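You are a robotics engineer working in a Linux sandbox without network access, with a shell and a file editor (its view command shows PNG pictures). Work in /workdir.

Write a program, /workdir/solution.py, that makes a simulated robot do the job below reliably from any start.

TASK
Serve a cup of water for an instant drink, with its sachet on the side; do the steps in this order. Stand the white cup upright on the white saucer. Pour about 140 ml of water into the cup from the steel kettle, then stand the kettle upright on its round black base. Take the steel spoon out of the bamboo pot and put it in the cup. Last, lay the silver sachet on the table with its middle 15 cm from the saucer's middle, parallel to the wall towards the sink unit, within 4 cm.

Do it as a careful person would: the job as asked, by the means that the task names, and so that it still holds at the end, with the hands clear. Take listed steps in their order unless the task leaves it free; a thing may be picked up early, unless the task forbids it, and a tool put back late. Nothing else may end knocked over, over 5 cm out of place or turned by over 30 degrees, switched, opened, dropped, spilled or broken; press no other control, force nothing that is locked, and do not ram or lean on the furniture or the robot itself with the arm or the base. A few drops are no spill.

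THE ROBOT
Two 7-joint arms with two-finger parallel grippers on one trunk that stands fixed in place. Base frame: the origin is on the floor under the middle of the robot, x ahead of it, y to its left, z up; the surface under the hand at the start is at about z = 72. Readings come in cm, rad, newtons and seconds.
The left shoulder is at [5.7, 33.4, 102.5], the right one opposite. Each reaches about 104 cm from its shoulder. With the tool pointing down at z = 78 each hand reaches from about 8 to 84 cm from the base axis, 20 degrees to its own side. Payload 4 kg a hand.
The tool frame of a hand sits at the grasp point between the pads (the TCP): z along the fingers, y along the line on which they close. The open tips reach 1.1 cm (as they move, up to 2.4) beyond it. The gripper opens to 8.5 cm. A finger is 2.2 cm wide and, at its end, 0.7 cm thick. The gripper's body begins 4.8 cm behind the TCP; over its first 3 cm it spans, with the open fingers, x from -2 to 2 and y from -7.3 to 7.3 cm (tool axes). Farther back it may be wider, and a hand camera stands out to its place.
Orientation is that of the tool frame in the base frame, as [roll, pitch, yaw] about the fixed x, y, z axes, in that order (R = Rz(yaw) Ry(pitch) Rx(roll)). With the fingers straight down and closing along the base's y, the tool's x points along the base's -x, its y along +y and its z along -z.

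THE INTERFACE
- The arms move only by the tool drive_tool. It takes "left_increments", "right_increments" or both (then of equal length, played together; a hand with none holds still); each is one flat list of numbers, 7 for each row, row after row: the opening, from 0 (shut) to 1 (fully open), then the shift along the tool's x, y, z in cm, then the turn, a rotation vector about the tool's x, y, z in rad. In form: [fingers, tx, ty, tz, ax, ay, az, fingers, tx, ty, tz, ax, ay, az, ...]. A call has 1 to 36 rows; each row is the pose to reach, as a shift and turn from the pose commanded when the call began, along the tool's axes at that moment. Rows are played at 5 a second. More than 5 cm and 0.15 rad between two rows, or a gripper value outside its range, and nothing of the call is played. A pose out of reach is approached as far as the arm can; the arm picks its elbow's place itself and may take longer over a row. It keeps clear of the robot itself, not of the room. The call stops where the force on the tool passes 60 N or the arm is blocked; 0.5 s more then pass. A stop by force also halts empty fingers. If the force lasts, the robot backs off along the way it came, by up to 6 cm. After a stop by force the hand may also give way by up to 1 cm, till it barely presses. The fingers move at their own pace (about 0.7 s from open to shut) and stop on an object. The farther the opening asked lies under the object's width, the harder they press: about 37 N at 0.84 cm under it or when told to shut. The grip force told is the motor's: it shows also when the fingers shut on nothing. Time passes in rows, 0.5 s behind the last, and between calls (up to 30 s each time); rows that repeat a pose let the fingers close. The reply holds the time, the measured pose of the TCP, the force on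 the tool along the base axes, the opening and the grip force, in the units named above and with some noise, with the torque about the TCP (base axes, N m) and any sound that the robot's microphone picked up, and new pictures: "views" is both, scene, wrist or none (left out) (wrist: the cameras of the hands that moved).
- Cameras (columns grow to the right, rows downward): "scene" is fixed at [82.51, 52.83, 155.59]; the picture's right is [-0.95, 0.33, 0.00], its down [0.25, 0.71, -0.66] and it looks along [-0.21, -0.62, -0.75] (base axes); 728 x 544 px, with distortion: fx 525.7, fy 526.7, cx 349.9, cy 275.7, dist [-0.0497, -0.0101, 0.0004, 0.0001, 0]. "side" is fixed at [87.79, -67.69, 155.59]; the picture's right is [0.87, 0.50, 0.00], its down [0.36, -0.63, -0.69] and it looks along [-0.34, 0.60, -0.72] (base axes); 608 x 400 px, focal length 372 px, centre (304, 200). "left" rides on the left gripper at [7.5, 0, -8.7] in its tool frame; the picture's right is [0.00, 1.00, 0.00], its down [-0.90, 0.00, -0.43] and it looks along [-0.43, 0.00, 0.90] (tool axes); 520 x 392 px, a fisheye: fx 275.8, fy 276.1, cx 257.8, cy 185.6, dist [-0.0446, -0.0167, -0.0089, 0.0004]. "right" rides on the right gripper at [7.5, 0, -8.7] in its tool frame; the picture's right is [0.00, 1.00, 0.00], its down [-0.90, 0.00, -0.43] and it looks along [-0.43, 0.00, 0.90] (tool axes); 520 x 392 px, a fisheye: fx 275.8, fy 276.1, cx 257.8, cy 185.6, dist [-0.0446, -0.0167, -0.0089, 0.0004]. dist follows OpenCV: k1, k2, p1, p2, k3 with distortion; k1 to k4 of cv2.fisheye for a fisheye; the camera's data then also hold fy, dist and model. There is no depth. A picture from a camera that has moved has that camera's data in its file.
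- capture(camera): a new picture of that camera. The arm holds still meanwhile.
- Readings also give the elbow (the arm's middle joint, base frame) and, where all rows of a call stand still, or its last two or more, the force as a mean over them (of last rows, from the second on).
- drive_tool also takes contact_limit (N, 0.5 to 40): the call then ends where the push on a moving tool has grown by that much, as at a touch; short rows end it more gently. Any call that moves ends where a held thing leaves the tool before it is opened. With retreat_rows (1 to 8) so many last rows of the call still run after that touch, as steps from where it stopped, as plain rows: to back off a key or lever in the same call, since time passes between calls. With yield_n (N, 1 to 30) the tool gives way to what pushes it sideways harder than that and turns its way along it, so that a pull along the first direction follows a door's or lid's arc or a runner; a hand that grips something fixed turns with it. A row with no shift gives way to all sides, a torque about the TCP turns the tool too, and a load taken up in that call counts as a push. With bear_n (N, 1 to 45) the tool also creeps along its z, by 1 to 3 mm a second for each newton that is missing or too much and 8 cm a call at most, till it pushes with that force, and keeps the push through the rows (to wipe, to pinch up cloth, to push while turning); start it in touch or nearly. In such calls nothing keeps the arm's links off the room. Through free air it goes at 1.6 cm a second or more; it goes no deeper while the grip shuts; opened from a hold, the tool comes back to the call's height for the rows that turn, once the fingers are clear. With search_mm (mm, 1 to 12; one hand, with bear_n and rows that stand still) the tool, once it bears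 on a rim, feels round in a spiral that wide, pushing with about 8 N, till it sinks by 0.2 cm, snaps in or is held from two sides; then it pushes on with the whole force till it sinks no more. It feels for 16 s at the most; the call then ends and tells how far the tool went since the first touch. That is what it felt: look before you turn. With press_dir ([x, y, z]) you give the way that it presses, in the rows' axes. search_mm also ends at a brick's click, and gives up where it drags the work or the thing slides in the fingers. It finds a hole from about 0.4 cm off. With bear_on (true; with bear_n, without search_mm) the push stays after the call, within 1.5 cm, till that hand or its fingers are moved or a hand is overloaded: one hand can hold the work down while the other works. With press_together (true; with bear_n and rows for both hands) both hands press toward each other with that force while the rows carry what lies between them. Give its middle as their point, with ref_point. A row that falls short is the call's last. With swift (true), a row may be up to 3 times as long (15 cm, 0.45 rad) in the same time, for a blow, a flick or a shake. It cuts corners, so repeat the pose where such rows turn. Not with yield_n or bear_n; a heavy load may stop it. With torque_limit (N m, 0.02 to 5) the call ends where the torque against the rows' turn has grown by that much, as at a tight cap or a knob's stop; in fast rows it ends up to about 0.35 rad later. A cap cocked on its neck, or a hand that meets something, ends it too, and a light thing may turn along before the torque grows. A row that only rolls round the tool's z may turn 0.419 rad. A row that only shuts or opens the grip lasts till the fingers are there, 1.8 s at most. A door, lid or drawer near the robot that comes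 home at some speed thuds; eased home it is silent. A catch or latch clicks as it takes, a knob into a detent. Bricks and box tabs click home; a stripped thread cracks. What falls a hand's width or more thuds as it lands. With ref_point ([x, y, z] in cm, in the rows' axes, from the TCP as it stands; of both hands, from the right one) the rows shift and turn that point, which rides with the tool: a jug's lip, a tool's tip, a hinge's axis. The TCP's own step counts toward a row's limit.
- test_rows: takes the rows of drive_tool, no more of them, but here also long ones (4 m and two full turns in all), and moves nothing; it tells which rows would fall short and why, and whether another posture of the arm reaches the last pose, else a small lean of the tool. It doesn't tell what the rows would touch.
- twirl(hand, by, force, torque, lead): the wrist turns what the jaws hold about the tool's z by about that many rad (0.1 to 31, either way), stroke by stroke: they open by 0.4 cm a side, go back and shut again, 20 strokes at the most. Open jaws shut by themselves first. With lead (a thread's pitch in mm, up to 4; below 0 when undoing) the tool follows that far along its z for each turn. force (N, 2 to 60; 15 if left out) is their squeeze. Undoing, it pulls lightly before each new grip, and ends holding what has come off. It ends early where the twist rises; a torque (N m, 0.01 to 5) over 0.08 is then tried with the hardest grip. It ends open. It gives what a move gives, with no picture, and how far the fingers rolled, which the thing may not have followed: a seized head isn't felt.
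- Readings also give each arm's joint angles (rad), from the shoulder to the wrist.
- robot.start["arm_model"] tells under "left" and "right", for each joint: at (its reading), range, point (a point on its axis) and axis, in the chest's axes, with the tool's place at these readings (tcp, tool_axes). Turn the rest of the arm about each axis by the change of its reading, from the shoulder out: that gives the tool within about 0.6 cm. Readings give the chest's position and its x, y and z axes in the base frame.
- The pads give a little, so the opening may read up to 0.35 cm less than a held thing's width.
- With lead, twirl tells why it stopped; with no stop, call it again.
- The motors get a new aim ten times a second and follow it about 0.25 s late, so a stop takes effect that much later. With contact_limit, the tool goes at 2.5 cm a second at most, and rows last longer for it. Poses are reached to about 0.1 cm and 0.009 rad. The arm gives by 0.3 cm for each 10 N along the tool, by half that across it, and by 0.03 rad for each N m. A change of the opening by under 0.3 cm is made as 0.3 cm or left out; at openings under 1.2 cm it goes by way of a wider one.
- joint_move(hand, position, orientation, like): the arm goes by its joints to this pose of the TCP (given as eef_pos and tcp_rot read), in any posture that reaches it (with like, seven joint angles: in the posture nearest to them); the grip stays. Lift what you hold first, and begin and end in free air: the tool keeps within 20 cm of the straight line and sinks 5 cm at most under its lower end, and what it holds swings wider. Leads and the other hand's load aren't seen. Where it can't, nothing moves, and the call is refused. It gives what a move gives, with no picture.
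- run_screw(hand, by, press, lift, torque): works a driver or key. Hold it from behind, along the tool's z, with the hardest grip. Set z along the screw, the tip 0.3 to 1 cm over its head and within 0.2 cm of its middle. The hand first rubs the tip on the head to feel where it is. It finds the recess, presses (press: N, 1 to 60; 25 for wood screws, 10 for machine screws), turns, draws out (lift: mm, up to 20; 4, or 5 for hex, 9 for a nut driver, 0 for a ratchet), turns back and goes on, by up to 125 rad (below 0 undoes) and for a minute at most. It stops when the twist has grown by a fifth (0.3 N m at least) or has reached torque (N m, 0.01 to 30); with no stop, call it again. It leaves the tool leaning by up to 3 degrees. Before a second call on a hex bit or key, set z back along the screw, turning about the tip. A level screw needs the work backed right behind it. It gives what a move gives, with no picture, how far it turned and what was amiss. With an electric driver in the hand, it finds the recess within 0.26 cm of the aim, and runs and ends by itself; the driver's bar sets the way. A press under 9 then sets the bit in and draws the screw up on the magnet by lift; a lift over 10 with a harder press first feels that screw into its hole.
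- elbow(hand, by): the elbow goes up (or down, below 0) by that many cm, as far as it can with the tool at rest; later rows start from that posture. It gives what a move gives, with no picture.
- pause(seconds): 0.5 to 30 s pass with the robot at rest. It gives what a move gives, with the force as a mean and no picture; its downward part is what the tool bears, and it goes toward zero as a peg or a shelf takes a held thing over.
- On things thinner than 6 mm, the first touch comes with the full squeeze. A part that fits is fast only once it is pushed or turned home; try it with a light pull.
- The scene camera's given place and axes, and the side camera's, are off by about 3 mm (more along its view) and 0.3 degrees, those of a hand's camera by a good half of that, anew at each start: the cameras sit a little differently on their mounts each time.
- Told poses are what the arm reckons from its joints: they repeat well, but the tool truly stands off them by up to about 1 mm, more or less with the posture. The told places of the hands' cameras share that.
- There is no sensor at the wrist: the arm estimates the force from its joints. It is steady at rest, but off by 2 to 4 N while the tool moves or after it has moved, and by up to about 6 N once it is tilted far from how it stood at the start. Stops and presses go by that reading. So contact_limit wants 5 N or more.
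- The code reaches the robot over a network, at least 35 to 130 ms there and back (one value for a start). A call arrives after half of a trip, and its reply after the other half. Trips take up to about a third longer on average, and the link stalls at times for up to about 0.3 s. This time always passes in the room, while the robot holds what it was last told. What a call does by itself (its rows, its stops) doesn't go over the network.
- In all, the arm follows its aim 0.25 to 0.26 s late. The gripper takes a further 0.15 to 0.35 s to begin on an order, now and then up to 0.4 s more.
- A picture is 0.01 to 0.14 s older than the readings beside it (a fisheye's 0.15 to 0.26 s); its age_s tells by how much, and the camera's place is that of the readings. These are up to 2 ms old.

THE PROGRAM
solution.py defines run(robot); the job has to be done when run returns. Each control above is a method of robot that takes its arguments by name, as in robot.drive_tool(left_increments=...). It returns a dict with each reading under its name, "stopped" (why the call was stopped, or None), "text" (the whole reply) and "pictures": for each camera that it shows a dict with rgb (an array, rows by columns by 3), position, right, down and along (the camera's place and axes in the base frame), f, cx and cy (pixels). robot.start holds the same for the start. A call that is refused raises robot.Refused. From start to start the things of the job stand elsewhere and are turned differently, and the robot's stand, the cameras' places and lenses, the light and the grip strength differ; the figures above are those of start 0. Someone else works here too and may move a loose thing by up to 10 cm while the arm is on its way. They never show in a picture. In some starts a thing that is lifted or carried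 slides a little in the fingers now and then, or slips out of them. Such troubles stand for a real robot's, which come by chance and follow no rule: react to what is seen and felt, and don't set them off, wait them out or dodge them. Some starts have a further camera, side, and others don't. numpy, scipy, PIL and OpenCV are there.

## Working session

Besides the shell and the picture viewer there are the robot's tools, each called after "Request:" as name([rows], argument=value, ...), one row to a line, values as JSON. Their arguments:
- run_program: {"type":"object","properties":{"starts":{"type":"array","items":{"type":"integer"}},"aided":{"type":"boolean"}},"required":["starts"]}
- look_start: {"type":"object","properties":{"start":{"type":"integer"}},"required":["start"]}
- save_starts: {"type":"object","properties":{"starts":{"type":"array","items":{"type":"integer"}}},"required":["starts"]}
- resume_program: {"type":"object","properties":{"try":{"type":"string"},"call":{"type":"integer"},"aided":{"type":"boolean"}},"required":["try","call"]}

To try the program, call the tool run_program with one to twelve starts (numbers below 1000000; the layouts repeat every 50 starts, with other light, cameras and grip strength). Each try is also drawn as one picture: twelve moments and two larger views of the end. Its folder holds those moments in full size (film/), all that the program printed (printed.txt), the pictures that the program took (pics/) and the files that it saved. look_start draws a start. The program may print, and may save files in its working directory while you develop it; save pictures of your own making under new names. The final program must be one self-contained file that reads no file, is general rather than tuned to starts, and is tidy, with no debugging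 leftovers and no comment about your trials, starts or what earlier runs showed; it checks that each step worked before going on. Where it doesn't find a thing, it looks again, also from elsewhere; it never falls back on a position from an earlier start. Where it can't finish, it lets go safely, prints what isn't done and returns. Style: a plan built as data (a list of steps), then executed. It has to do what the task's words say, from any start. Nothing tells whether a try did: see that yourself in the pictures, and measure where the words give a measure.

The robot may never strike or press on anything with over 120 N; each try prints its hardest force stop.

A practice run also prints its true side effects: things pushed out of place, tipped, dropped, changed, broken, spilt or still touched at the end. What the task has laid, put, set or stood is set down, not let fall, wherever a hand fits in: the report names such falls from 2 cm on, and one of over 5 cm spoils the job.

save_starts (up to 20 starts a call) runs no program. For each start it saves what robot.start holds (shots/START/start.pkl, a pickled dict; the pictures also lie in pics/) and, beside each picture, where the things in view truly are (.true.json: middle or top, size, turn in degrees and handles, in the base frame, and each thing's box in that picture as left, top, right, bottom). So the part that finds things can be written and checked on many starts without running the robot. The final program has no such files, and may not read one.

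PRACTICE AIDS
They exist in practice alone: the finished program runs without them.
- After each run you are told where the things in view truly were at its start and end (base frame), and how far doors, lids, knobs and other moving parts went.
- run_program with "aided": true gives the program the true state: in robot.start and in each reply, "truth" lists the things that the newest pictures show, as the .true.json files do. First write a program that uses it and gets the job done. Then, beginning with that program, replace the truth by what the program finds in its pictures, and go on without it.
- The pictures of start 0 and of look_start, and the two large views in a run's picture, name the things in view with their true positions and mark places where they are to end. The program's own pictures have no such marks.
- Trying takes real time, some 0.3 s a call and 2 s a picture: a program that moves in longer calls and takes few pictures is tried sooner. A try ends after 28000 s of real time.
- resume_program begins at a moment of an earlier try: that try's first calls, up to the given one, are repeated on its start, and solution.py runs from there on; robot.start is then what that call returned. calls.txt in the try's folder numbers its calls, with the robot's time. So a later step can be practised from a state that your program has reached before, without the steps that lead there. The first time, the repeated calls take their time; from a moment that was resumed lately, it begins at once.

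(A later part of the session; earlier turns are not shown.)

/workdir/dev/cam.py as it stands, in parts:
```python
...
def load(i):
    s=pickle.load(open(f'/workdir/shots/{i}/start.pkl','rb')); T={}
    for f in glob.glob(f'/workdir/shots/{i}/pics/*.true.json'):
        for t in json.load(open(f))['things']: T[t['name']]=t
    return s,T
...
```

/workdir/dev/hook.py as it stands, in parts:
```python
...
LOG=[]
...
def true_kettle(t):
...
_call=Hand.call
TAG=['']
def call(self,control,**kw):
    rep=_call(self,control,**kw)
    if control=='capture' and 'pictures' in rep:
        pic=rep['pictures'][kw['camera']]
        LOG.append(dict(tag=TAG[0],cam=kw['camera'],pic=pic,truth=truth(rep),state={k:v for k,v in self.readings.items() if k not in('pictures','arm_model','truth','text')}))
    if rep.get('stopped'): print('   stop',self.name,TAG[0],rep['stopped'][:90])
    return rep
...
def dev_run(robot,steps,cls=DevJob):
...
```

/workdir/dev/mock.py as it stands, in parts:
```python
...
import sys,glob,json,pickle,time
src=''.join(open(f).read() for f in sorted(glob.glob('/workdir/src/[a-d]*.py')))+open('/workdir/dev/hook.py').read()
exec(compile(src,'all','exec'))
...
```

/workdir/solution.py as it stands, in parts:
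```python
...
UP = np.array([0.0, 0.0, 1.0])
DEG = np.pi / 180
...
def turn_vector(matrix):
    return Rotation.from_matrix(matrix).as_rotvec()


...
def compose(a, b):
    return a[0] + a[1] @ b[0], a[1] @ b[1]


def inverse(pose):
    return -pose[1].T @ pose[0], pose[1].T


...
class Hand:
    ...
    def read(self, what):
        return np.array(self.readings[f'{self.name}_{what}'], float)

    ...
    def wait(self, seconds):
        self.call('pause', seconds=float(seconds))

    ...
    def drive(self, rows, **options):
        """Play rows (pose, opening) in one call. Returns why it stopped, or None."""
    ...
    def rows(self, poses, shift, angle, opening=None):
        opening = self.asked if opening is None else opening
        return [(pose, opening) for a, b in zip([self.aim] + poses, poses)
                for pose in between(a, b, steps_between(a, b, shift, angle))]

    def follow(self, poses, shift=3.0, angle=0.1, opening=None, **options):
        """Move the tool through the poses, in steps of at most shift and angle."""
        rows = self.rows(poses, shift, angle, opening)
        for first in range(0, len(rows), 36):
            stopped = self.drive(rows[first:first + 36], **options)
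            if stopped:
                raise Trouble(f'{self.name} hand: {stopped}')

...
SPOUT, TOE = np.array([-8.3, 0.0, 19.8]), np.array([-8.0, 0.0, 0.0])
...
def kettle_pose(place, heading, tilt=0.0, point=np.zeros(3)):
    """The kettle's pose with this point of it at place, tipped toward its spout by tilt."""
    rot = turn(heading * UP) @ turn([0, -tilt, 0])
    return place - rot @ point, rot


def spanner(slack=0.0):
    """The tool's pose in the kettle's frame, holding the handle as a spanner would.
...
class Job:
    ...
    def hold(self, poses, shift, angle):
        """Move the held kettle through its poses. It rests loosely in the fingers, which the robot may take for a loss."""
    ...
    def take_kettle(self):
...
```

Request:
run_program(starts=[20,1], aided=true)

```text
start 20: the program ran to its end; ended at 170 s after 112 calls; force stops 0; side effects: spilled 57 ml or g; saucer was pushed out of place; kettle base was pushed out of place; kettle is still touched; something was spilt; picture: runs/017_start20/film.png
truly, at the start (base frame, cm): cup middle [50.7, 42.4, 75.0], turned -83.0 degrees; saucer middle [47.0, 13.8, 72.9], turned -90.0 degrees; electric kettle middle [68.5, -16.6, 82.9], turned -93.0 degrees; kettle base top [98.8, -31.9, 73.6], turned 28.0 degrees; spoon middle [78.7, 21.1, 79.9], turned 142.0 degrees; drink sachet middle [98.5, -1.1, 72.5], turned -130.0 degrees; pale worktable top top [77.7, -9.0, 72.0], turned -90.0 degrees; kettle lid middle [68.7, -13.1, 92.6], turned to -0.0 degrees (shut 0.0, open 78.0); kettle switch middle [68.2, -23.7, 93.7], turned to 0.0 degrees (shut 0.0, open 14.0); bamboo pot middle [80.0, 20.0, 77.0], turned -90.0 degrees
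truly, at the end (base frame, cm): cup middle [50.6, 36.0, 75.0], turned -82.0 degrees; saucer middle [71.3, 9.5, 72.9], turned 26.0 degrees; electric kettle middle [96.4, -27.3, 86.8], turned 125.0 degrees; kettle base top [106.2, -38.9, 73.6], turned 45.0 degrees; spoon middle [78.7, 21.1, 79.9], turned 142.0 degrees; drink sachet middle [98.5, -1.1, 72.5], turned -130.0 degrees; pale worktable top top [77.7, -9.0, 72.0], turned -90.0 degrees; kettle switch middle [96.3, -25.5, 99.7], turned to 0.0 degrees (shut 0.0, open 14.0); kettle lid middle [101.4, -32.9, 93.9], turned to -0.0 degrees (shut 0.0, open 78.0); kettle base cord middle [110.5, -31.1, 74.5]; kettle plug middle [114.2, -37.0, 86.0], turned -90.0 degrees; mug middle [93.0, -47.0, 76.7], turned -150.0 degrees; kettle base middle [106.2, -38.9, 73.3], turned 45.0 degrees; tear strip middle [101.7, -3.7, 72.5], turned -130.0 degrees; sugar pourer middle [106.9, -51.5, 78.7], turned -69.0 degrees; lid middle [108.0, -62.0, 93.0], turned -80.0 degrees
truly, parts that move: kettle lid turns from 0 (shut) to 78 (open) degrees: -0 at the start, -0 to -0 on the way, -0 at the end; kettle switch turns from 0 (shut) to 14 (open) degrees: 0 at the start, 0 to 0 on the way, 0 at the end
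 -1.9] spout [ 0.3 -9.7  0.3] tcp [12.6  0.5  9.7] g6.0/2 Fz-6
  60.5:0    t132 tilt 55.4 err r-30 t-6.1 y-15 foot [-0.2  2.4 -1.8] spout [  0.1 -10.1   0.1] tcp [12.5  0.6  9.7] g6.2/0 Fz-14
   stop right 60.5:0 stopped in row 2 (right hand): the held thing left the tool; the commanded pose is now the
  62.0:0    t134 tilt 57.4 err r-30 t-6.9 y-14 foot [-0.1  2.5 -1.9] spout [ 0.3 -9.9  0.3] tcp [12.6  0.6  9.8] g6.0/0 Fz-11
  63.5:0    t136 tilt 56.9 err r-30 t-7.7 y-13 foot [ 0.1  2.9 -2. ] spout [ 0.5 -9.4  0.5] tcp [12.6  0.6  9.8] g6.0/2 Fz-14
  65.0:0    t137 tilt 58.0 err r-30 t-7.9 y-12 foot [ 0.1  2.9 -2.1] spout [ 0.5 -9.2  0.5] tcp [12.7  0.6  9.8] g6.0/1 Fz-13
  66.5:0    t138 tilt 59.3 err r-30 t-8.0 y-12 foot [ 0.   3.  -2.1] spout [ 0.6 -9.1  0.6] tcp [12.6  0.6  9.8] g5.9/0 Fz-12
  68.0:0    t139 tilt 60.3 err r-30 t-8.4 y-11 foot [ 0.   3.1 -2.1] spout [ 0.6 -8.8  0.8] tcp [12.7  0.5  9.9] g5.9/0 Fz-12
  69.5:0    t140 tilt 61.5 err r-30 t-8.5 y-11 foot [ 0.   3.1 -2.1] spout [ 0.7 -8.8  0.9] tcp [12.7  0.5  9.8] g5.9/0 Fz-14
  71.0:0    t141 tilt 62.0 err r-30 t-9.4 y-11 foot [ 0.2  3.2 -2.3] spout [ 1.  -8.7  1.1] tcp [12.7  0.6  9.9] g5.9/0 Fz-13
  72.5:0    t142 tilt 63.3 err r-30 t-9.5 y-10 foot [ 0.1  3.3 -2.3] spout [ 1.  -8.5  1.2] tcp [12.7  0.5  9.8] g5.9/0 Fz-14
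  74.0:0    t143 tilt 64.4 err r-30 t-9.7 y-10 foot [ 0.1  3.3 -2.3] spout [ 1.1 -8.4  1.3] tcp [12.7  0.5  9.9] g5.9/0 Fz-15
  75.5:0    t144 tilt 65.4 err r-30 t-10.1 y-10 foot [ 0.2  3.4 -2.3] spout [ 1.2 -8.2  1.5] tcp [12.7  0.5  9.8] g5.9/0 Fz-13
  77.0:0    t145 tilt 66.3 err r-30 t-10.7 y-9 foot [ 0.3  3.6 -2.4] spout [ 1.4 -8.   1.6] tcp [12.8  0.6  9.8] g5.9/0 Fz-13
  78.5:0    t146 tilt 65.6 err r-31 t-13.1 y-8 foot [ 0.9  3.8 -2.7] spout [ 2.2 -7.7  2.2] tcp [12.9  0.6  9.8] g5.9/0 Fz-12
  80.0:0    t147 tilt 65.9 err r-31 t-14.1 y-8 foot [ 1.1  3.9 -2.9] spout [ 2.4 -7.7  2.4] tcp [13.   0.6  9.8] g5.9/1 Fz-14
  81.5:0    t148 tilt 66.4 err r-31 t-15.2 y-7 foot [ 1.3  4.1 -2.9] spout [ 2.8 -7.5  2.7] tcp [13.   0.6  9.9] g5.9/0 Fz-12
  83.0:0    t149 tilt 67.2 err r-31 t-15.6 y-7 foot [ 1.4  4.2 -3.1] spout [ 3.  -7.4  2.8] tcp [13.1  0.6  9.9] g5.9/0 Fz-14
  back 0    t156 tilt 41.6 err r-6 t28.4 y-9 foot [-10.1  -2.1  -6.4] spout [ -2.7  -3.6 -14.5] tcp [10.2  0.5 12.4] g5.8/0 Fz-12
  over      t167 tilt 42.8 err r-7 t29.5 y-9 foot [-7.   8.3 -7. ] spout [ -4.6   1.  -15.5] tcp [10.4  0.6 12.4] g5.8/0 Fz-8
TROUBLE in kettle_to_base right hand: fell short

start 1: the program ran to its end; ended at 178 s after 120 calls; force stops 0; side effects: spilled 12 ml or g; something was spilt; picture: runs/017_start1/film.png
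truly, at the start (base frame, cm): cup middle [54.5, 38.1, 75.0], turned 6.0 degrees; saucer middle [42.6, -7.7, 72.9], turned -90.0 degrees; electric kettle middle [47.4, -40.3, 82.9], turned -30.0 degrees; kettle base top [90.6, -21.6, 73.6], turned -114.0 degrees; spoon middle [73.7, 16.1, 79.9], turned 142.0 degrees; drink sachet middle [63.4, 0.7, 72.5], turned -41.0 degrees; pale worktable top top [72.7, -14.0, 72.0], turned -90.0 degrees; kettle lid middle [44.4, -38.6, 92.6], turned to -0.0 degrees (shut 0.0, open 78.0); kettle switch middle [53.6, -43.8, 93.7], turned to 0.0 degrees (shut 0.0, open 14.0)
truly, at the end (base frame, cm): cup middle [44.2, -8.2, 75.6], turned 5.0 degrees; saucer middle [42.6, -7.7, 72.9], turned -90.0 degrees; electric kettle middle [90.4, -19.8, 85.4], turned 162.0 degrees; kettle base top [90.6, -21.6, 73.6], turned -114.0 degrees; spoon middle [73.7, 16.1, 79.9], turned 142.0 degrees; drink sachet middle [63.4, 0.7, 72.5], turned -41.0 degrees; pale worktable top top [72.7, -14.0, 72.0], turned -90.0 degrees; kettle switch middle [84.3, -17.2, 96.7], turned to -0.0 degrees (shut 0.0, open 14.0); kettle lid middle [94.3, -20.6, 94.9], turned to -0.0 degrees (shut 0.0, open 78.0); kettle base middle [90.6, -21.6, 73.2], turned -114.0 degrees; mug middle [88.0, -52.0, 76.7], turned -150.0 degrees; kettle plug middle [109.2, -42.0, 86.0], turned -90.0 degrees; kettle base cord middle [106.2, -36.2, 74.1]; tear strip middle [66.1, 3.8, 72.5], turned -41.0 degrees; sugar pourer middle [102.0, -56.0, 78.7], turned -70.0 degrees
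truly, parts that move: kettle lid turns from 0 (shut) to 78 (open) degrees: -0 at the start, -0 to -0 on the way, -0 at the end; kettle switch turns from 0 (shut) to 14 (open) degrees: 0 at the start, 0 to 0 on the way, -0 at the end
[12.8  0.1  9.2] g6.0/10 Fz-13
  65.0:0    t133 tilt 57.2 err r-16 t-8.4 y-4 foot [ 0.1  2.3 -2.1] spout [ 2.  -3.4  0.9] tcp [12.8  0.2  9.2] g5.9/10 Fz-13
  66.5:0    t135 tilt 58.4 err r-15 t-8.6 y-4 foot [ 0.1  2.2 -2.2] spout [ 2.1 -3.4  0.9] tcp [12.8  0.2  9.2] g5.9/10 Fz-13
  68.0:0    t136 tilt 59.6 err r-15 t-8.8 y-4 foot [ 0.1  2.3 -2.2] spout [ 2.1 -3.4  1. ] tcp [12.8  0.2  9.2] g5.9/8 Fz-14
  69.5:0    t137 tilt 60.8 err r-16 t-9.2 y-3 foot [ 0.1  2.5 -2.2] spout [ 2.2 -3.1  1.1] tcp [12.8  0.2  9.2] g5.8/8 Fz-13
  71.0:0    t138 tilt 61.7 err r-16 t-9.7 y-3 foot [ 0.1  2.6 -2.2] spout [ 2.3 -3.   1.2] tcp [12.8  0.2  9.3] g5.8/7 Fz-13
  72.5:0    t139 tilt 62.6 err r-16 t-10.2 y-4 foot [ 0.2  2.6 -2.4] spout [ 2.5 -3.   1.3] tcp [12.9  0.3  9.2] g5.8/6 Fz-14
  74.0:0    t141 tilt 61.7 err r-16 t-12.8 y-3 foot [ 0.6  3.  -2.6] spout [ 2.9 -2.7  2. ] tcp [12.9  0.2  9.4] g5.6/7 Fz-13
  75.5:0    t142 tilt 66.2 err r-16 t-9.5 y-4 foot [-0.   2.4 -2.3] spout [ 2.4 -3.2  1.1] tcp [12.8  0.2  9.3] g5.9/1 Fz-14
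  77.0:0    t143 tilt 68.0 err r-16 t-9.1 y-4 foot [-0.2  2.3 -2.3] spout [ 2.3 -3.2  1.1] tcp [12.8  0.2  9.2] g5.9/0 Fz-13
  78.5:0    t144 tilt 68.5 err r-16 t-10.2 y-3 foot [-0.   2.5 -2.5] spout [ 2.6 -3.   1.2] tcp [12.9  0.2  9.2] g5.9/0 Fz-15
  80.0:0    t145 tilt 68.4 err r-16 t-11.7 y-3 foot [ 0.3  2.5 -2.7] spout [ 3.  -2.7  1.6] tcp [12.9  0.2  9.2] g5.9/0 Fz-14
  81.5:0    t146 tilt 68.7 err r-16 t-12.9 y-3 foot [ 0.5  2.7 -2.9] spout [ 3.4 -2.6  1.9] tcp [13.   0.2  9.3] g5.9/0 Fz-14
  83.0:0    t148 tilt 69.3 err r-16 t-13.8 y-3 foot [ 0.7  2.9 -3. ] spout [ 3.6 -2.3  2.1] tcp [13.1  0.2  9.3] g5.9/1 Fz-12
  back 0    t155 tilt 16.4 err r-16 t-6.5 y-7 foot [ 0.9  2.2 -0.8] spout [ 1.8 -4.6 -0.3] tcp [12.7  0.2  9.2] g6.0/18 Fz-6
  over      t165 tilt 16.3 err r-16 t-6.3 y-6 foot [ 2.2  0.9 -1.1] spout [-2.3 -4.2 -0.6] tcp [12.8  0.2  9.3] g6.0/18 Fz-6
   stop right over stopped in row 9 (right hand): the held thing left the tool; the commanded pose is now the
  toe       t169 tilt 6.7 err r-6 t-10.5 y-4 foot [ 2.6  0.1 -0.3] spout [-1.4 -1.   1.8] tcp [12.7  0.7  9.4] g6.1/5 Fz-1
   stop right toe stopped in row 10 (right hand): the held thing left the tool; the commanded pose is now th
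  down      t171 tilt 9.5 err r4 t-9.1 y-0 foot [2.1 0.5 1. ] spout [-0.4  3.   2.1] tcp [12.5  1.3  8.3] g5.9/1 Fz1
  left      t178 tilt 4.1 err r3 t-12.9 y1 foot [  8.    8.4 -13.4] spout [  4.5  10.9 -10.8] tcp [15.5 10.9 22.4] g7.0/0 Fz-0
```

```bash
cd /workdir; head -18 runs/017_start20/printed.txt | cut -c1-170; head -14 runs/017_start1/printed.txt | cut -c1-170
```

```text
  in        t96 tilt 0.2 err r0 t-16.1 y-0 foot [2.8 1.  2.6] spout [-2.  -0.8  5.7] tcp [12.4 -0.5  7.6] g7.0/0 Fz1
  seat      t99 tilt 0.1 err r-0 t-0.0 y-1 foot [-0.   0.1  0. ] spout [ 0. -0.  0.] tcp [11.9 -0.3  7. ] g6.0/3 Fz-5
  toe       t102 tilt 11.7 err r1 t-1.3 y-1 foot [ 0.4  0.3 -0.2] spout [-0.   0.2  0.1] tcp [12.  -0.2  7.3] g5.8/20 Fz-12
  lift      t104 tilt 13.5 err r-2 t0.5 y-7 foot [ 0.5 -1.  -1. ] spout [ 1.1 -2.4 -1.1] tcp [12.2 -0.4  7.9] g6.7/18 Fz-16
   stop right pour stopped in row 10 (right hand): the held thing left the tool; the commanded pose is now th
  50.0:0    t120 tilt 44.2 err r-11 t-6.8 y-5 foot [ 0.6  1.3 -1.4] spout [ 0.9 -3.3  0.8] tcp [12.6  0.   9. ] g6.2/13 Fz-13
  51.5:0    t122 tilt 43.4 err r-12 t-8.8 y-4 foot [ 1.1  1.7 -1.3] spout [ 1.2 -3.2  1.6] tcp [12.7  0.1  9. ] g6.0/16 Fz-13
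  53.0:0    t123 tilt 45.1 err r-13 t-8.7 y-4 foot [ 1.   1.8 -1.6] spout [ 1.3 -3.5  1.2] tcp [12.8 -0.   9.1] g5.8/4 Fz-13
   stop right 53.0:0 stopped in row 2 (right hand): the held thing left the tool; the commanded pose is now the
  54.5:0    t125 tilt 49.6 err r-19 t-9.2 y-8 foot [ 0.9  1.9 -1.8] spout [ 1.4 -5.9  1.2] tcp [12.8  0.2  9.3] g6.1/4 Fz-8
  56.0:0    t127 tilt 48.3 err r-27 t-10.1 y-10 foot [ 0.9  2.9 -1.8] spout [ 1.1 -7.9  1.1] tcp [12.8  0.5  9.8] g5.8/10 Fz-11
   stop right 56.0:0 stopped in row 2 (right hand): the held thing left the tool; the commanded pose is now the
  57.5:0    t129 tilt 53.6 err r-29 t-6.2 y-15 foot [-0.1  1.9 -1.9] spout [  0.3 -10.2  -0. ] tcp [12.6  0.4  9.7] g6.3/1 Fz-12
   stop right 57.5:0 stopped in row 1 (right hand): the held thing left the tool; the commanded pose is now the
  59.0:0    t130 tilt 54.9 err r-30 t-7.0 y-14 foot [ 0.1  2.5 -1.9] spout [ 0.3 -9.7  0.3] tcp [12.6  0.5  9.7] g6.0/2 Fz-6
  60.5:0    t132 tilt 55.4 err r-30 t-6.1 y-15 foot [-0.2  2.4 -1.8] spout [  0.1 -10.1   0.1] tcp [12.5  0.6  9.7] g6.2/0 Fz-14
   stop right 60.5:0 stopped in row 2 (right hand): the held thing left the tool; the commanded pose is now the
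  62.0:0    t134 tilt 57.4 err r-30 t-6.9 y-14 foot [-0.1  2.5 -1.9] spout [ 0.3 -9.9  0.3] tcp [12.6  0.6  9.8] g6.0/0 Fz-11
   stop left cup stopped in row 8 (left hand): the force on the tool changed by as much as was asked; the c
  in        t97 tilt 0.3 err r0 t-16.1 y-0 foot [3.  0.5 2.6] spout [-2.1 -0.4  5.7] tcp [12.4 -0.5  7.7] g7.0/0 Fz-2
   stop right in stopped in row 1 (right hand): the held thing left the tool; the commanded pose is now the
  seat      t101 tilt 0.1 err r-0 t-1.6 y-0 foot [0.2 0.2 0.6] spout [-0.3 -0.   0.8] tcp [11.9 -0.3  7. ] g5.7/7 Fz-7
  toe       t104 tilt 10.8 err r-2 t-2.3 y-2 foot [ 0.6 -0.1 -0.3] spout [ 0.1 -1.2  0.2] tcp [12.3 -0.5  8. ] g6.4/16 Fz-13
  lift      t106 tilt 10.3 err r-2 t-2.8 y-7 foot [ 0.7 -1.  -0.4] spout [ 0.1 -3.   0.2] tcp [12.4 -0.5  8.1] g6.3/17 Fz-14
  50.0:0    t120 tilt 43.2 err r-4 t-6.8 y-3 foot [ 1.   0.5 -0.7] spout [ 1.  -1.4  1.7] tcp [12.4 -0.3  8.2] g6.0/16 Fz-13
  51.5:0    t121 tilt 44.5 err r-4 t-7.0 y-3 foot [ 1.   0.6 -0.7] spout [ 1.1 -1.4  1.7] tcp [12.5 -0.3  8.3] g6.0/17 Fz-14
  53.0:0    t122 tilt 45.9 err r-4 t-7.1 y-3 foot [ 1.   0.7 -0.8] spout [ 1.1 -1.2  1.8] tcp [12.5 -0.3  8.3] g6.0/16 Fz-14
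  54.5:0    t123 tilt 47.3 err r-4 t-7.2 y-4 foot [ 1.   0.7 -0.8] spout [ 1.2 -1.4  1.8] tcp [12.5 -0.2  8.2] g6.0/15 Fz-13
  56.0:0    t125 tilt 46.3 err r-8 t-9.7 y-5 foot [ 1.3  1.1 -1.3] spout [ 1.9 -2.5  2.2] tcp [12.7 -0.1  8.8] g6.0/17 Fz-14
  57.5:0    t127 tilt 48.1 err r-10 t-9.6 y-4 foot [ 0.8  1.4 -1.7] spout [ 1.7 -2.7  1.7] tcp [12.8 -0.1  9.2] g6.1/15 Fz-13
  59.0:0    t128 tilt 49.6 err r-13 t-9.9 y-5 foot [ 0.6  1.9 -1.7] spout [ 1.9 -3.1  1.7] tcp [12.9  0.1  9.2] g6.0/14 Fz-14
   stop right 59.0:0 stopped in row 2 (right hand): the held thing left the tool; the commanded pose is now the
```

View /workdir/runs/017_start20/film.png

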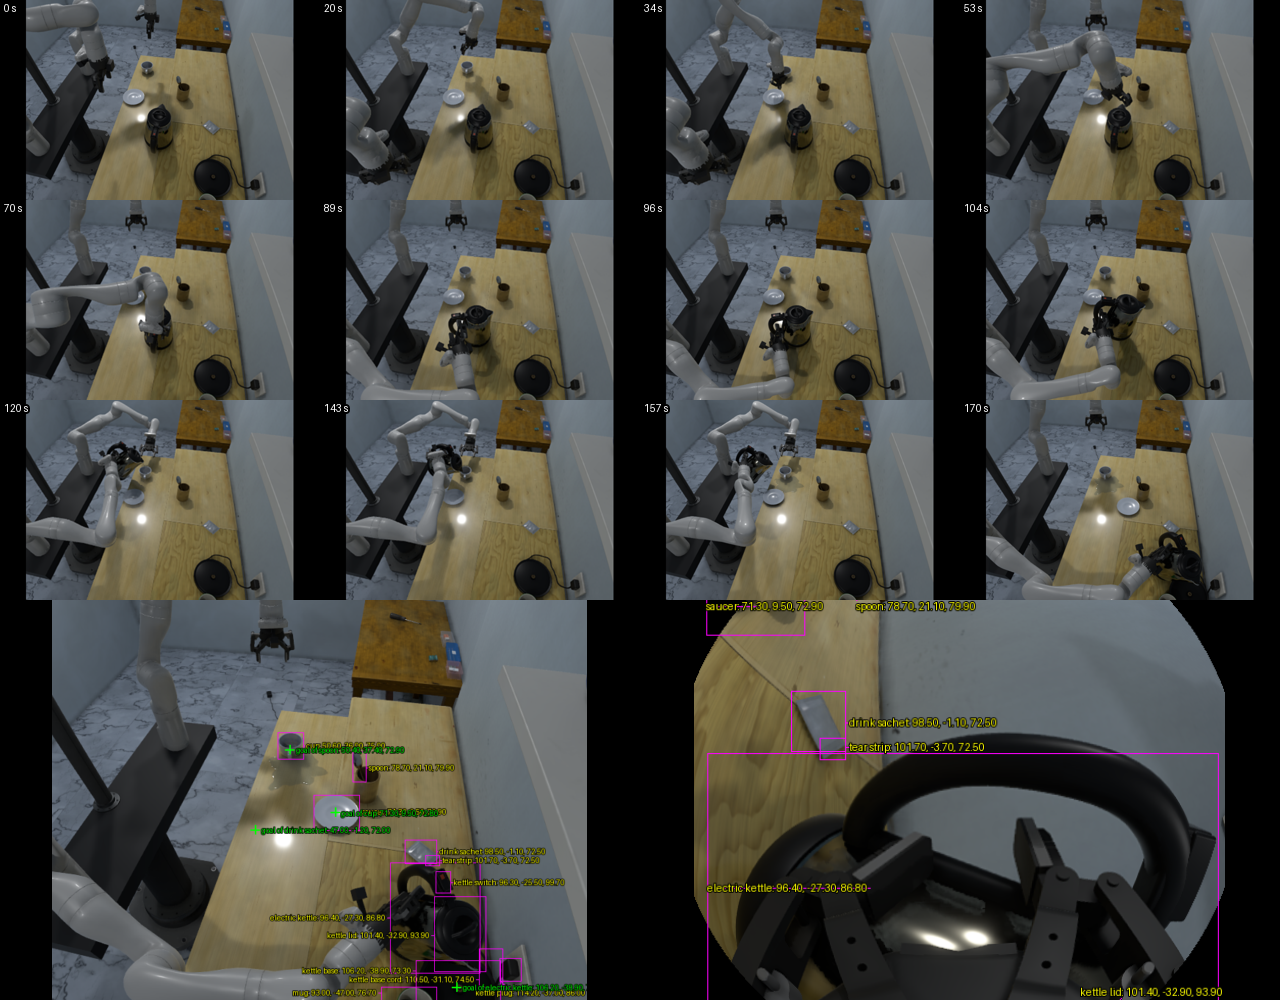

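```bash
cd /workdir; ls runs/017_start20 runs/017_start20/film; sed -n 1,28p runs/017_start20/calls.txt | cut -c1-260; grep -c . runs/017_start1/calls.txt
```

```text
runs/017_start20:
calls.txt
film
film.png
log.pkl
pics
printed.txt
solution.py

runs/017_start20/film:
00_0s.png
01_20s.png
02_34s.png
03_53s.png
04_70s.png
05_89s.png
06_96s.png
07_104s.png
08_120s.png
09_143s.png
10_157s.png
11_170s.png
1 3.4 s joint_move
2 6.6 s joint_move
3 9.8 s joint_move
4 13.1 s joint_move
5 16.2 s drive_tool
6 16.9 s drive_tool
7 17.0 s capture
8 20.1 s drive_tool
9 20.8 s drive_tool
10 20.9 s capture
11 22.4 s drive_tool
12 23.2 s drive_tool
13 25.0 s drive_tool
14 27.2 s drive_tool
15 28.5 s drive_tool
16 33.7 s drive_tool
17 36.2 s drive_tool
18 37.6 s drive_tool
19 39.6 s drive_tool
20 41.3 s drive_tool
21 42.1 s drive_tool
22 42.2 s capture
23 48.0 s drive_tool
24 49.8 s joint_move
25 53.4 s drive_tool
26 54.9 s drive_tool
27 55.0 s capture
28 63.2 s drive_tool
120
```

```bash
cd /workdir
python3 - <<'E'
import pickle
L=pickle.load(open('/workdir/runs/017_start20/log.pkl','rb'))
for l in L[:3]: print(l['tag'],l['state']['clock'],l['truth'].get('cup',{}).get('centre'))
s=open('/workdir/dev/hook.py').read()
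s=s.replace("""    if rep.get('stopped'): print(""","""    if 'text' in rep:
        r=self.readings; n=self.name
        open('trace.txt','a').write('%.1f %s %s %s p%s F%s M%s g%.2f/%.0f %s\\n'%(r['clock'],TAG[0],n[0],control[:5],r[n+'_eef_pos'],r[n+'_force'],r[n+'_moment'],r[n+'_opening'],r[n+'_gripper_force'],rep['text'].split('chest axes')[-1].split(']]')[-1].replace('\\n',' | ')[:300]))
    if rep.get('stopped') and not QUIET: print(""").replace("TAG=['']","TAG=['']; QUIET=False")
open('/workdir/dev/hook.py','w').write(s)
E
cat > dev/x1.py <<'E'
QUIET=True
class X(DevJob):
    verbose=False
    def brief(self,tag):
        h=self.right; h.call('capture',camera='right'); k=true_kettle(LOG[-1]['truth'])
        if k is None: h.call('capture',camera='scene'); k=true_kettle(LOG[-1]['truth'])
        LOG.clear()
        if k is None: return '?'
        e=turn_vector(compose(h.aim,inverse(spanner()))[1].T@k[1])/DEG; t=compose(inverse(k),h.pose)[0]
        return '%s r%.0f t%.0f y%.0f z%.1f g%.1f|'%(tag,e[0],-e[1],e[2],t[2],h.opening)
    def test(self):
        global HOLD
        for HOLD in VAR:
            k=self.things['kettle']; self.take_kettle(); k=LASTK[0]; h=self.right; out=[self.brief('up')]
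            sp=compose(kettle_pose(*k),(SPOUT,np.eye(3)))[0]+3*UP
            for t in TILTS:
                self.hold([kettle_pose(sp,k.heading,t*DEG,SPOUT)],1.5,0.05); h.wait(2); out.append(self.brief(t))
            print(HOLD,*out)
            P=self.lift_path(k)[::-1]; tk=inverse(spanner())
            self.hold([compose(P[1],tk)],1,0.03); self.hold([compose(P[2],tk)],1,0.03); h.load=np.zeros((0,4))
            h.drive(h.rows([P[3]],1,0.04,HOLD[3]+1.1)); h.follow([P[3]],1,0.04); h.follow([P[4]],1); h.follow([P[5]]); self.things['kettle']=k
    def lift_path(self,k): LASTK[0]=k; return Job.lift_path(self,k)
LASTK=[0]
np.set_printoptions(precision=2,suppress=True,linewidth=200)
VAR=[(12.1,8.65,7.7,8.5,0),(11.85,7.4,12,5.9,0)]; TILTS=[30,45,52,56,59,45,13]
def run(robot): dev_run(robot,['survey','turn_kettle','test'],X)
E
cat src/[a-d]*.py dev/hook.py dev/x1.py > solution.py
```

```text
saucer 16.9 [50.7, 42.4, 75.0]
cup 20.8 [50.7, 42.4, 75.0]
cup 42.1 [50.6, 36.0, 75.0]
```

Request:
run_program(starts=[20,1,19], aided=true)

```text
start 20: the program ran to its end; ended at 181 s after 102 calls; force stops 0; side effects: none; picture: runs/018_start20/film.png
truly, at the start (base frame, cm): cup middle [50.7, 42.4, 75.0], turned -83.0 degrees; saucer middle [47.0, 13.8, 72.9], turned -90.0 degrees; electric kettle middle [68.5, -16.6, 82.9], turned -93.0 degrees; kettle base top [98.8, -31.9, 73.6], turned 28.0 degrees; spoon middle [78.7, 21.1, 79.9], turned 142.0 degrees; drink sachet middle [98.5, -1.1, 72.5], turned -130.0 degrees; pale worktable top top [77.7, -9.0, 72.0], turned -90.0 degrees; kettle lid middle [68.7, -13.1, 92.6], turned to -0.0 degrees (shut 0.0, open 78.0); kettle switch middle [68.2, -23.7, 93.7], turned to 0.0 degrees (shut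 0.0, open 14.0); bamboo pot middle [80.0, 20.0, 77.0], turned -90.0 degrees
truly, at the end (base frame, cm): cup middle [50.7, 42.4, 75.0], turned -83.0 degrees; saucer middle [47.0, 13.8, 72.9], turned -90.0 degrees; electric kettle middle [64.9, -11.0, 82.9], turned -163.0 degrees; kettle base top [98.8, -31.9, 73.6], turned 28.0 degrees; spoon middle [78.7, 21.1, 79.9], turned 142.0 degrees; drink sachet middle [98.5, -1.1, 72.5], turned -130.0 degrees; pale worktable top top [77.7, -9.0, 72.0], turned -90.0 degrees; kettle switch middle [58.1, -13.1, 93.7], turned to 0.0 degrees (shut 0.0, open 14.0); kettle lid middle [68.2, -9.9, 92.6], turned to -0.0 degrees (shut 0.0, open 78.0)
truly, parts that move: kettle lid turns from 0 (shut) to 78 (open) degrees: -0 at the start, -0 to -0 on the way, -0 at the end; kettle switch turns from 0 (shut) to 14 (open) degrees: 0 at the start, 0 to 0 on the way, 0 at the end
(12.1, 8.65, 7.7, 8.5, 0) up r0 t0 y0 z8.8 g8.5| 30 r0 t0 y0 z8.8 g8.5| 45 r0 t-0 y0 z8.8 g8.5| 52 r1 t-0 y0 z8.8 g8.5| 56 r1 t-1 y0 z8.8 g8.5| 59 r-0 t-1 y0 z8.8 g8.5| 45 r0 t-0 y0 z8.8 g8.5| 13 r-0 t1 y-1 z8.8 g8.6|
(11.85, 7.4, 12, 5.9, 0) up r-1 t-6 y-9 z7.9 g6.0| 30 r-0 t-7 y-3 z8.0 g6.0| 45 r-5 t-9 y-7 z8.6 g6.2| 52 r-6 t-11 y-7 z8.7 g6.0| 56 r-14 t-14 y-7 z9.4 g5.7| 59 r-14 t-14 y-6 z9.4 g5.7| 45 r-14 t-13 y-7 z9.4 g5.7| 13 r-14 t-12 y-9 z9.4 g5.7|

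start 1: the program ran to its end; ended at 171 s after 99 calls; force stops 0; side effects: none; picture: runs/018_start1/film.png
truly, at the start (base frame, cm): cup middle [54.5, 38.1, 75.0], turned 6.0 degrees; saucer middle [42.6, -7.7, 72.9], turned -90.0 degrees; electric kettle middle [47.4, -40.3, 82.9], turned -30.0 degrees; kettle base top [90.6, -21.6, 73.6], turned -114.0 degrees; spoon middle [73.7, 16.1, 79.9], turned 142.0 degrees; drink sachet middle [63.4, 0.7, 72.5], turned -41.0 degrees; pale worktable top top [72.7, -14.0, 72.0], turned -90.0 degrees; kettle lid middle [44.4, -38.6, 92.6], turned to -0.0 degrees (shut 0.0, open 78.0); kettle switch middle [53.6, -43.8, 93.7], turned to 0.0 degrees (shut 0.0, open 14.0)
truly, at the end (base frame, cm): cup middle [54.5, 38.1, 75.0], turned 6.0 degrees; saucer middle [42.6, -7.7, 72.9], turned -90.0 degrees; electric kettle middle [39.4, -39.3, 82.9], turned -174.0 degrees; kettle base top [90.6, -21.6, 73.6], turned -114.0 degrees; spoon middle [73.7, 16.1, 79.9], turned 142.0 degrees; drink sachet middle [63.4, 0.7, 72.5], turned -41.0 degrees; pale worktable top top [72.7, -14.0, 72.0], turned -90.0 degrees; kettle switch middle [32.3, -40.1, 93.7], turned to 0.0 degrees (shut 0.0, open 14.0); kettle lid middle [42.8, -38.9, 92.6], turned to -0.0 degrees (shut 0.0, open 78.0)
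truly, parts that move: kettle lid turns from 0 (shut) to 78 (open) degrees: -0 at the start, -0 to -0 on the way, -0 at the end; kettle switch turns from 0 (shut) to 14 (open) degrees: 0 at the start, 0 to 0 on the way, 0 at the end; kitchen scale tare button slides from 0 (shut) to 2 (open) mm: -0 at the start, -0 to -0 on the way, -0 at the end
(12.1, 8.65, 7.7, 8.5, 0) up r0 t0 y0 z8.7 g8.5| 30 r0 t0 y-1 z8.7 g8.5| 45 r0 t-0 y0 z8.7 g8.5| 52 r1 t-0 y0 z8.7 g8.5| 56 r0 t-1 y-0 z8.7 g8.5| 59 r0 t-1 y0 z8.7 g8.5| 45 r0 t-0 y0 z8.7 g8.5| 13 r-1 t1 y-2 z8.7 g8.6|
(11.85, 7.4, 12, 5.9, 0) up r-0 t-1 y-1 z7.5 g6.1| 30 r0 t-2 y-1 z7.5 g6.1| 45 r0 t-3 y0 z7.5 g6.1| 52 r1 t-4 y-0 z7.6 g5.8| 56 r0 t-4 y0 z7.6 g5.8| 59 r1 t-5 y0 z7.6 g5.8| 45 r1 t-4 y-0 z7.6 g5.8| 13 r1 t-3 y-1 z7.6 g5.8|

start 19: the program ran to its end; ended at 150 s after 88 calls; force stops 0; side effects: none; picture: runs/018_start19/film.png
truly, at the start (base frame, cm): cup middle [63.2, 36.0, 75.0], turned -9.0 degrees; saucer middle [57.6, 16.9, 72.9], turned -90.0 degrees; electric kettle middle [57.7, -35.1, 82.9], turned -169.0 degrees; kettle base top [91.1, -29.9, 73.6], turned -138.0 degrees; spoon middle [73.7, 16.1, 79.9], turned 142.0 degrees; drink sachet middle [96.4, -10.6, 72.5], turned -142.0 degrees; pale worktable top top [72.7, -14.0, 72.0], turned -90.0 degrees; kettle switch middle [50.7, -36.5, 93.7], turned to 0.0 degrees (shut 0.0, open 14.0); kettle lid middle [61.1, -34.4, 92.6], turned to -0.0 degrees (shut 0.0, open 78.0)
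truly, at the end (base frame, cm): cup middle [63.2, 36.0, 75.0], turned -9.0 degrees; saucer middle [57.6, 16.9, 72.9], turned -90.0 degrees; electric kettle middle [58.7, -36.6, 82.9], turned -176.0 degrees; kettle base top [91.1, -29.9, 73.6], turned -138.0 degrees; spoon middle [73.7, 16.1, 79.9], turned 142.0 degrees; drink sachet middle [96.4, -10.6, 72.5], turned -142.0 degrees; pale worktable top top [72.7, -14.0, 72.0], turned -90.0 degrees; kettle switch middle [51.6, -37.1, 93.7], turned to 0.0 degrees (shut 0.0, open 14.0); kettle lid middle [62.2, -36.3, 92.6], turned to -0.0 degrees (shut 0.0, open 78.0); mug middle [88.0, -52.0, 76.7], turned -150.0 degrees
truly, parts that move: kettle switch turns from 0 (shut) to 14 (open) degrees: 0 at the start, 0 to 0 on the way, 0 at the end; kettle lid turns from 0 (shut) to 78 (open) degrees: -0 at the start, -0 to -0 on the way, -0 at the end; kitchen scale tare button slides from 0 (shut) to 2 (open) mm: -0 at the start, -0 to -0 on the way, -0 at the end
(12.1, 8.65, 7.7, 8.5, 0) up r-0 t0 y-1 z8.8 g8.5| 30 r-0 t-1 y-1 z8.9 g8.5| 45 r0 t-1 y0 z8.9 g8.5| 52 r0 t-1 y-0 z8.8 g8.5| 56 r-0 t-1 y0 z8.9 g8.5| 59 r-0 t-2 y-0 z8.9 g8.5| 45 r-0 t-1 y-1 z8.9 g8.6| 13 r-0 t0 y-4 z8.9 g8.6|
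(11.85, 7.4, 12, 5.9, 0) up r0 t-1 y1 z7.4 g6.0| 30 r-0 t-2 y0 z7.4 g6.0| 45 r-3 t-0 y-3 z7.5 g6.1| 52 r-3 t-4 y-2 z7.6 g6.0| 56 r-3 t-4 y-2 z7.6 g6.0| 59 r-3 t-4 y-2 z7.6 g6.0| 45 r-3 t-3 y-3 z7.7 g6.0| 13 r-4 t-3 y-9 z7.6 g6.0|
```

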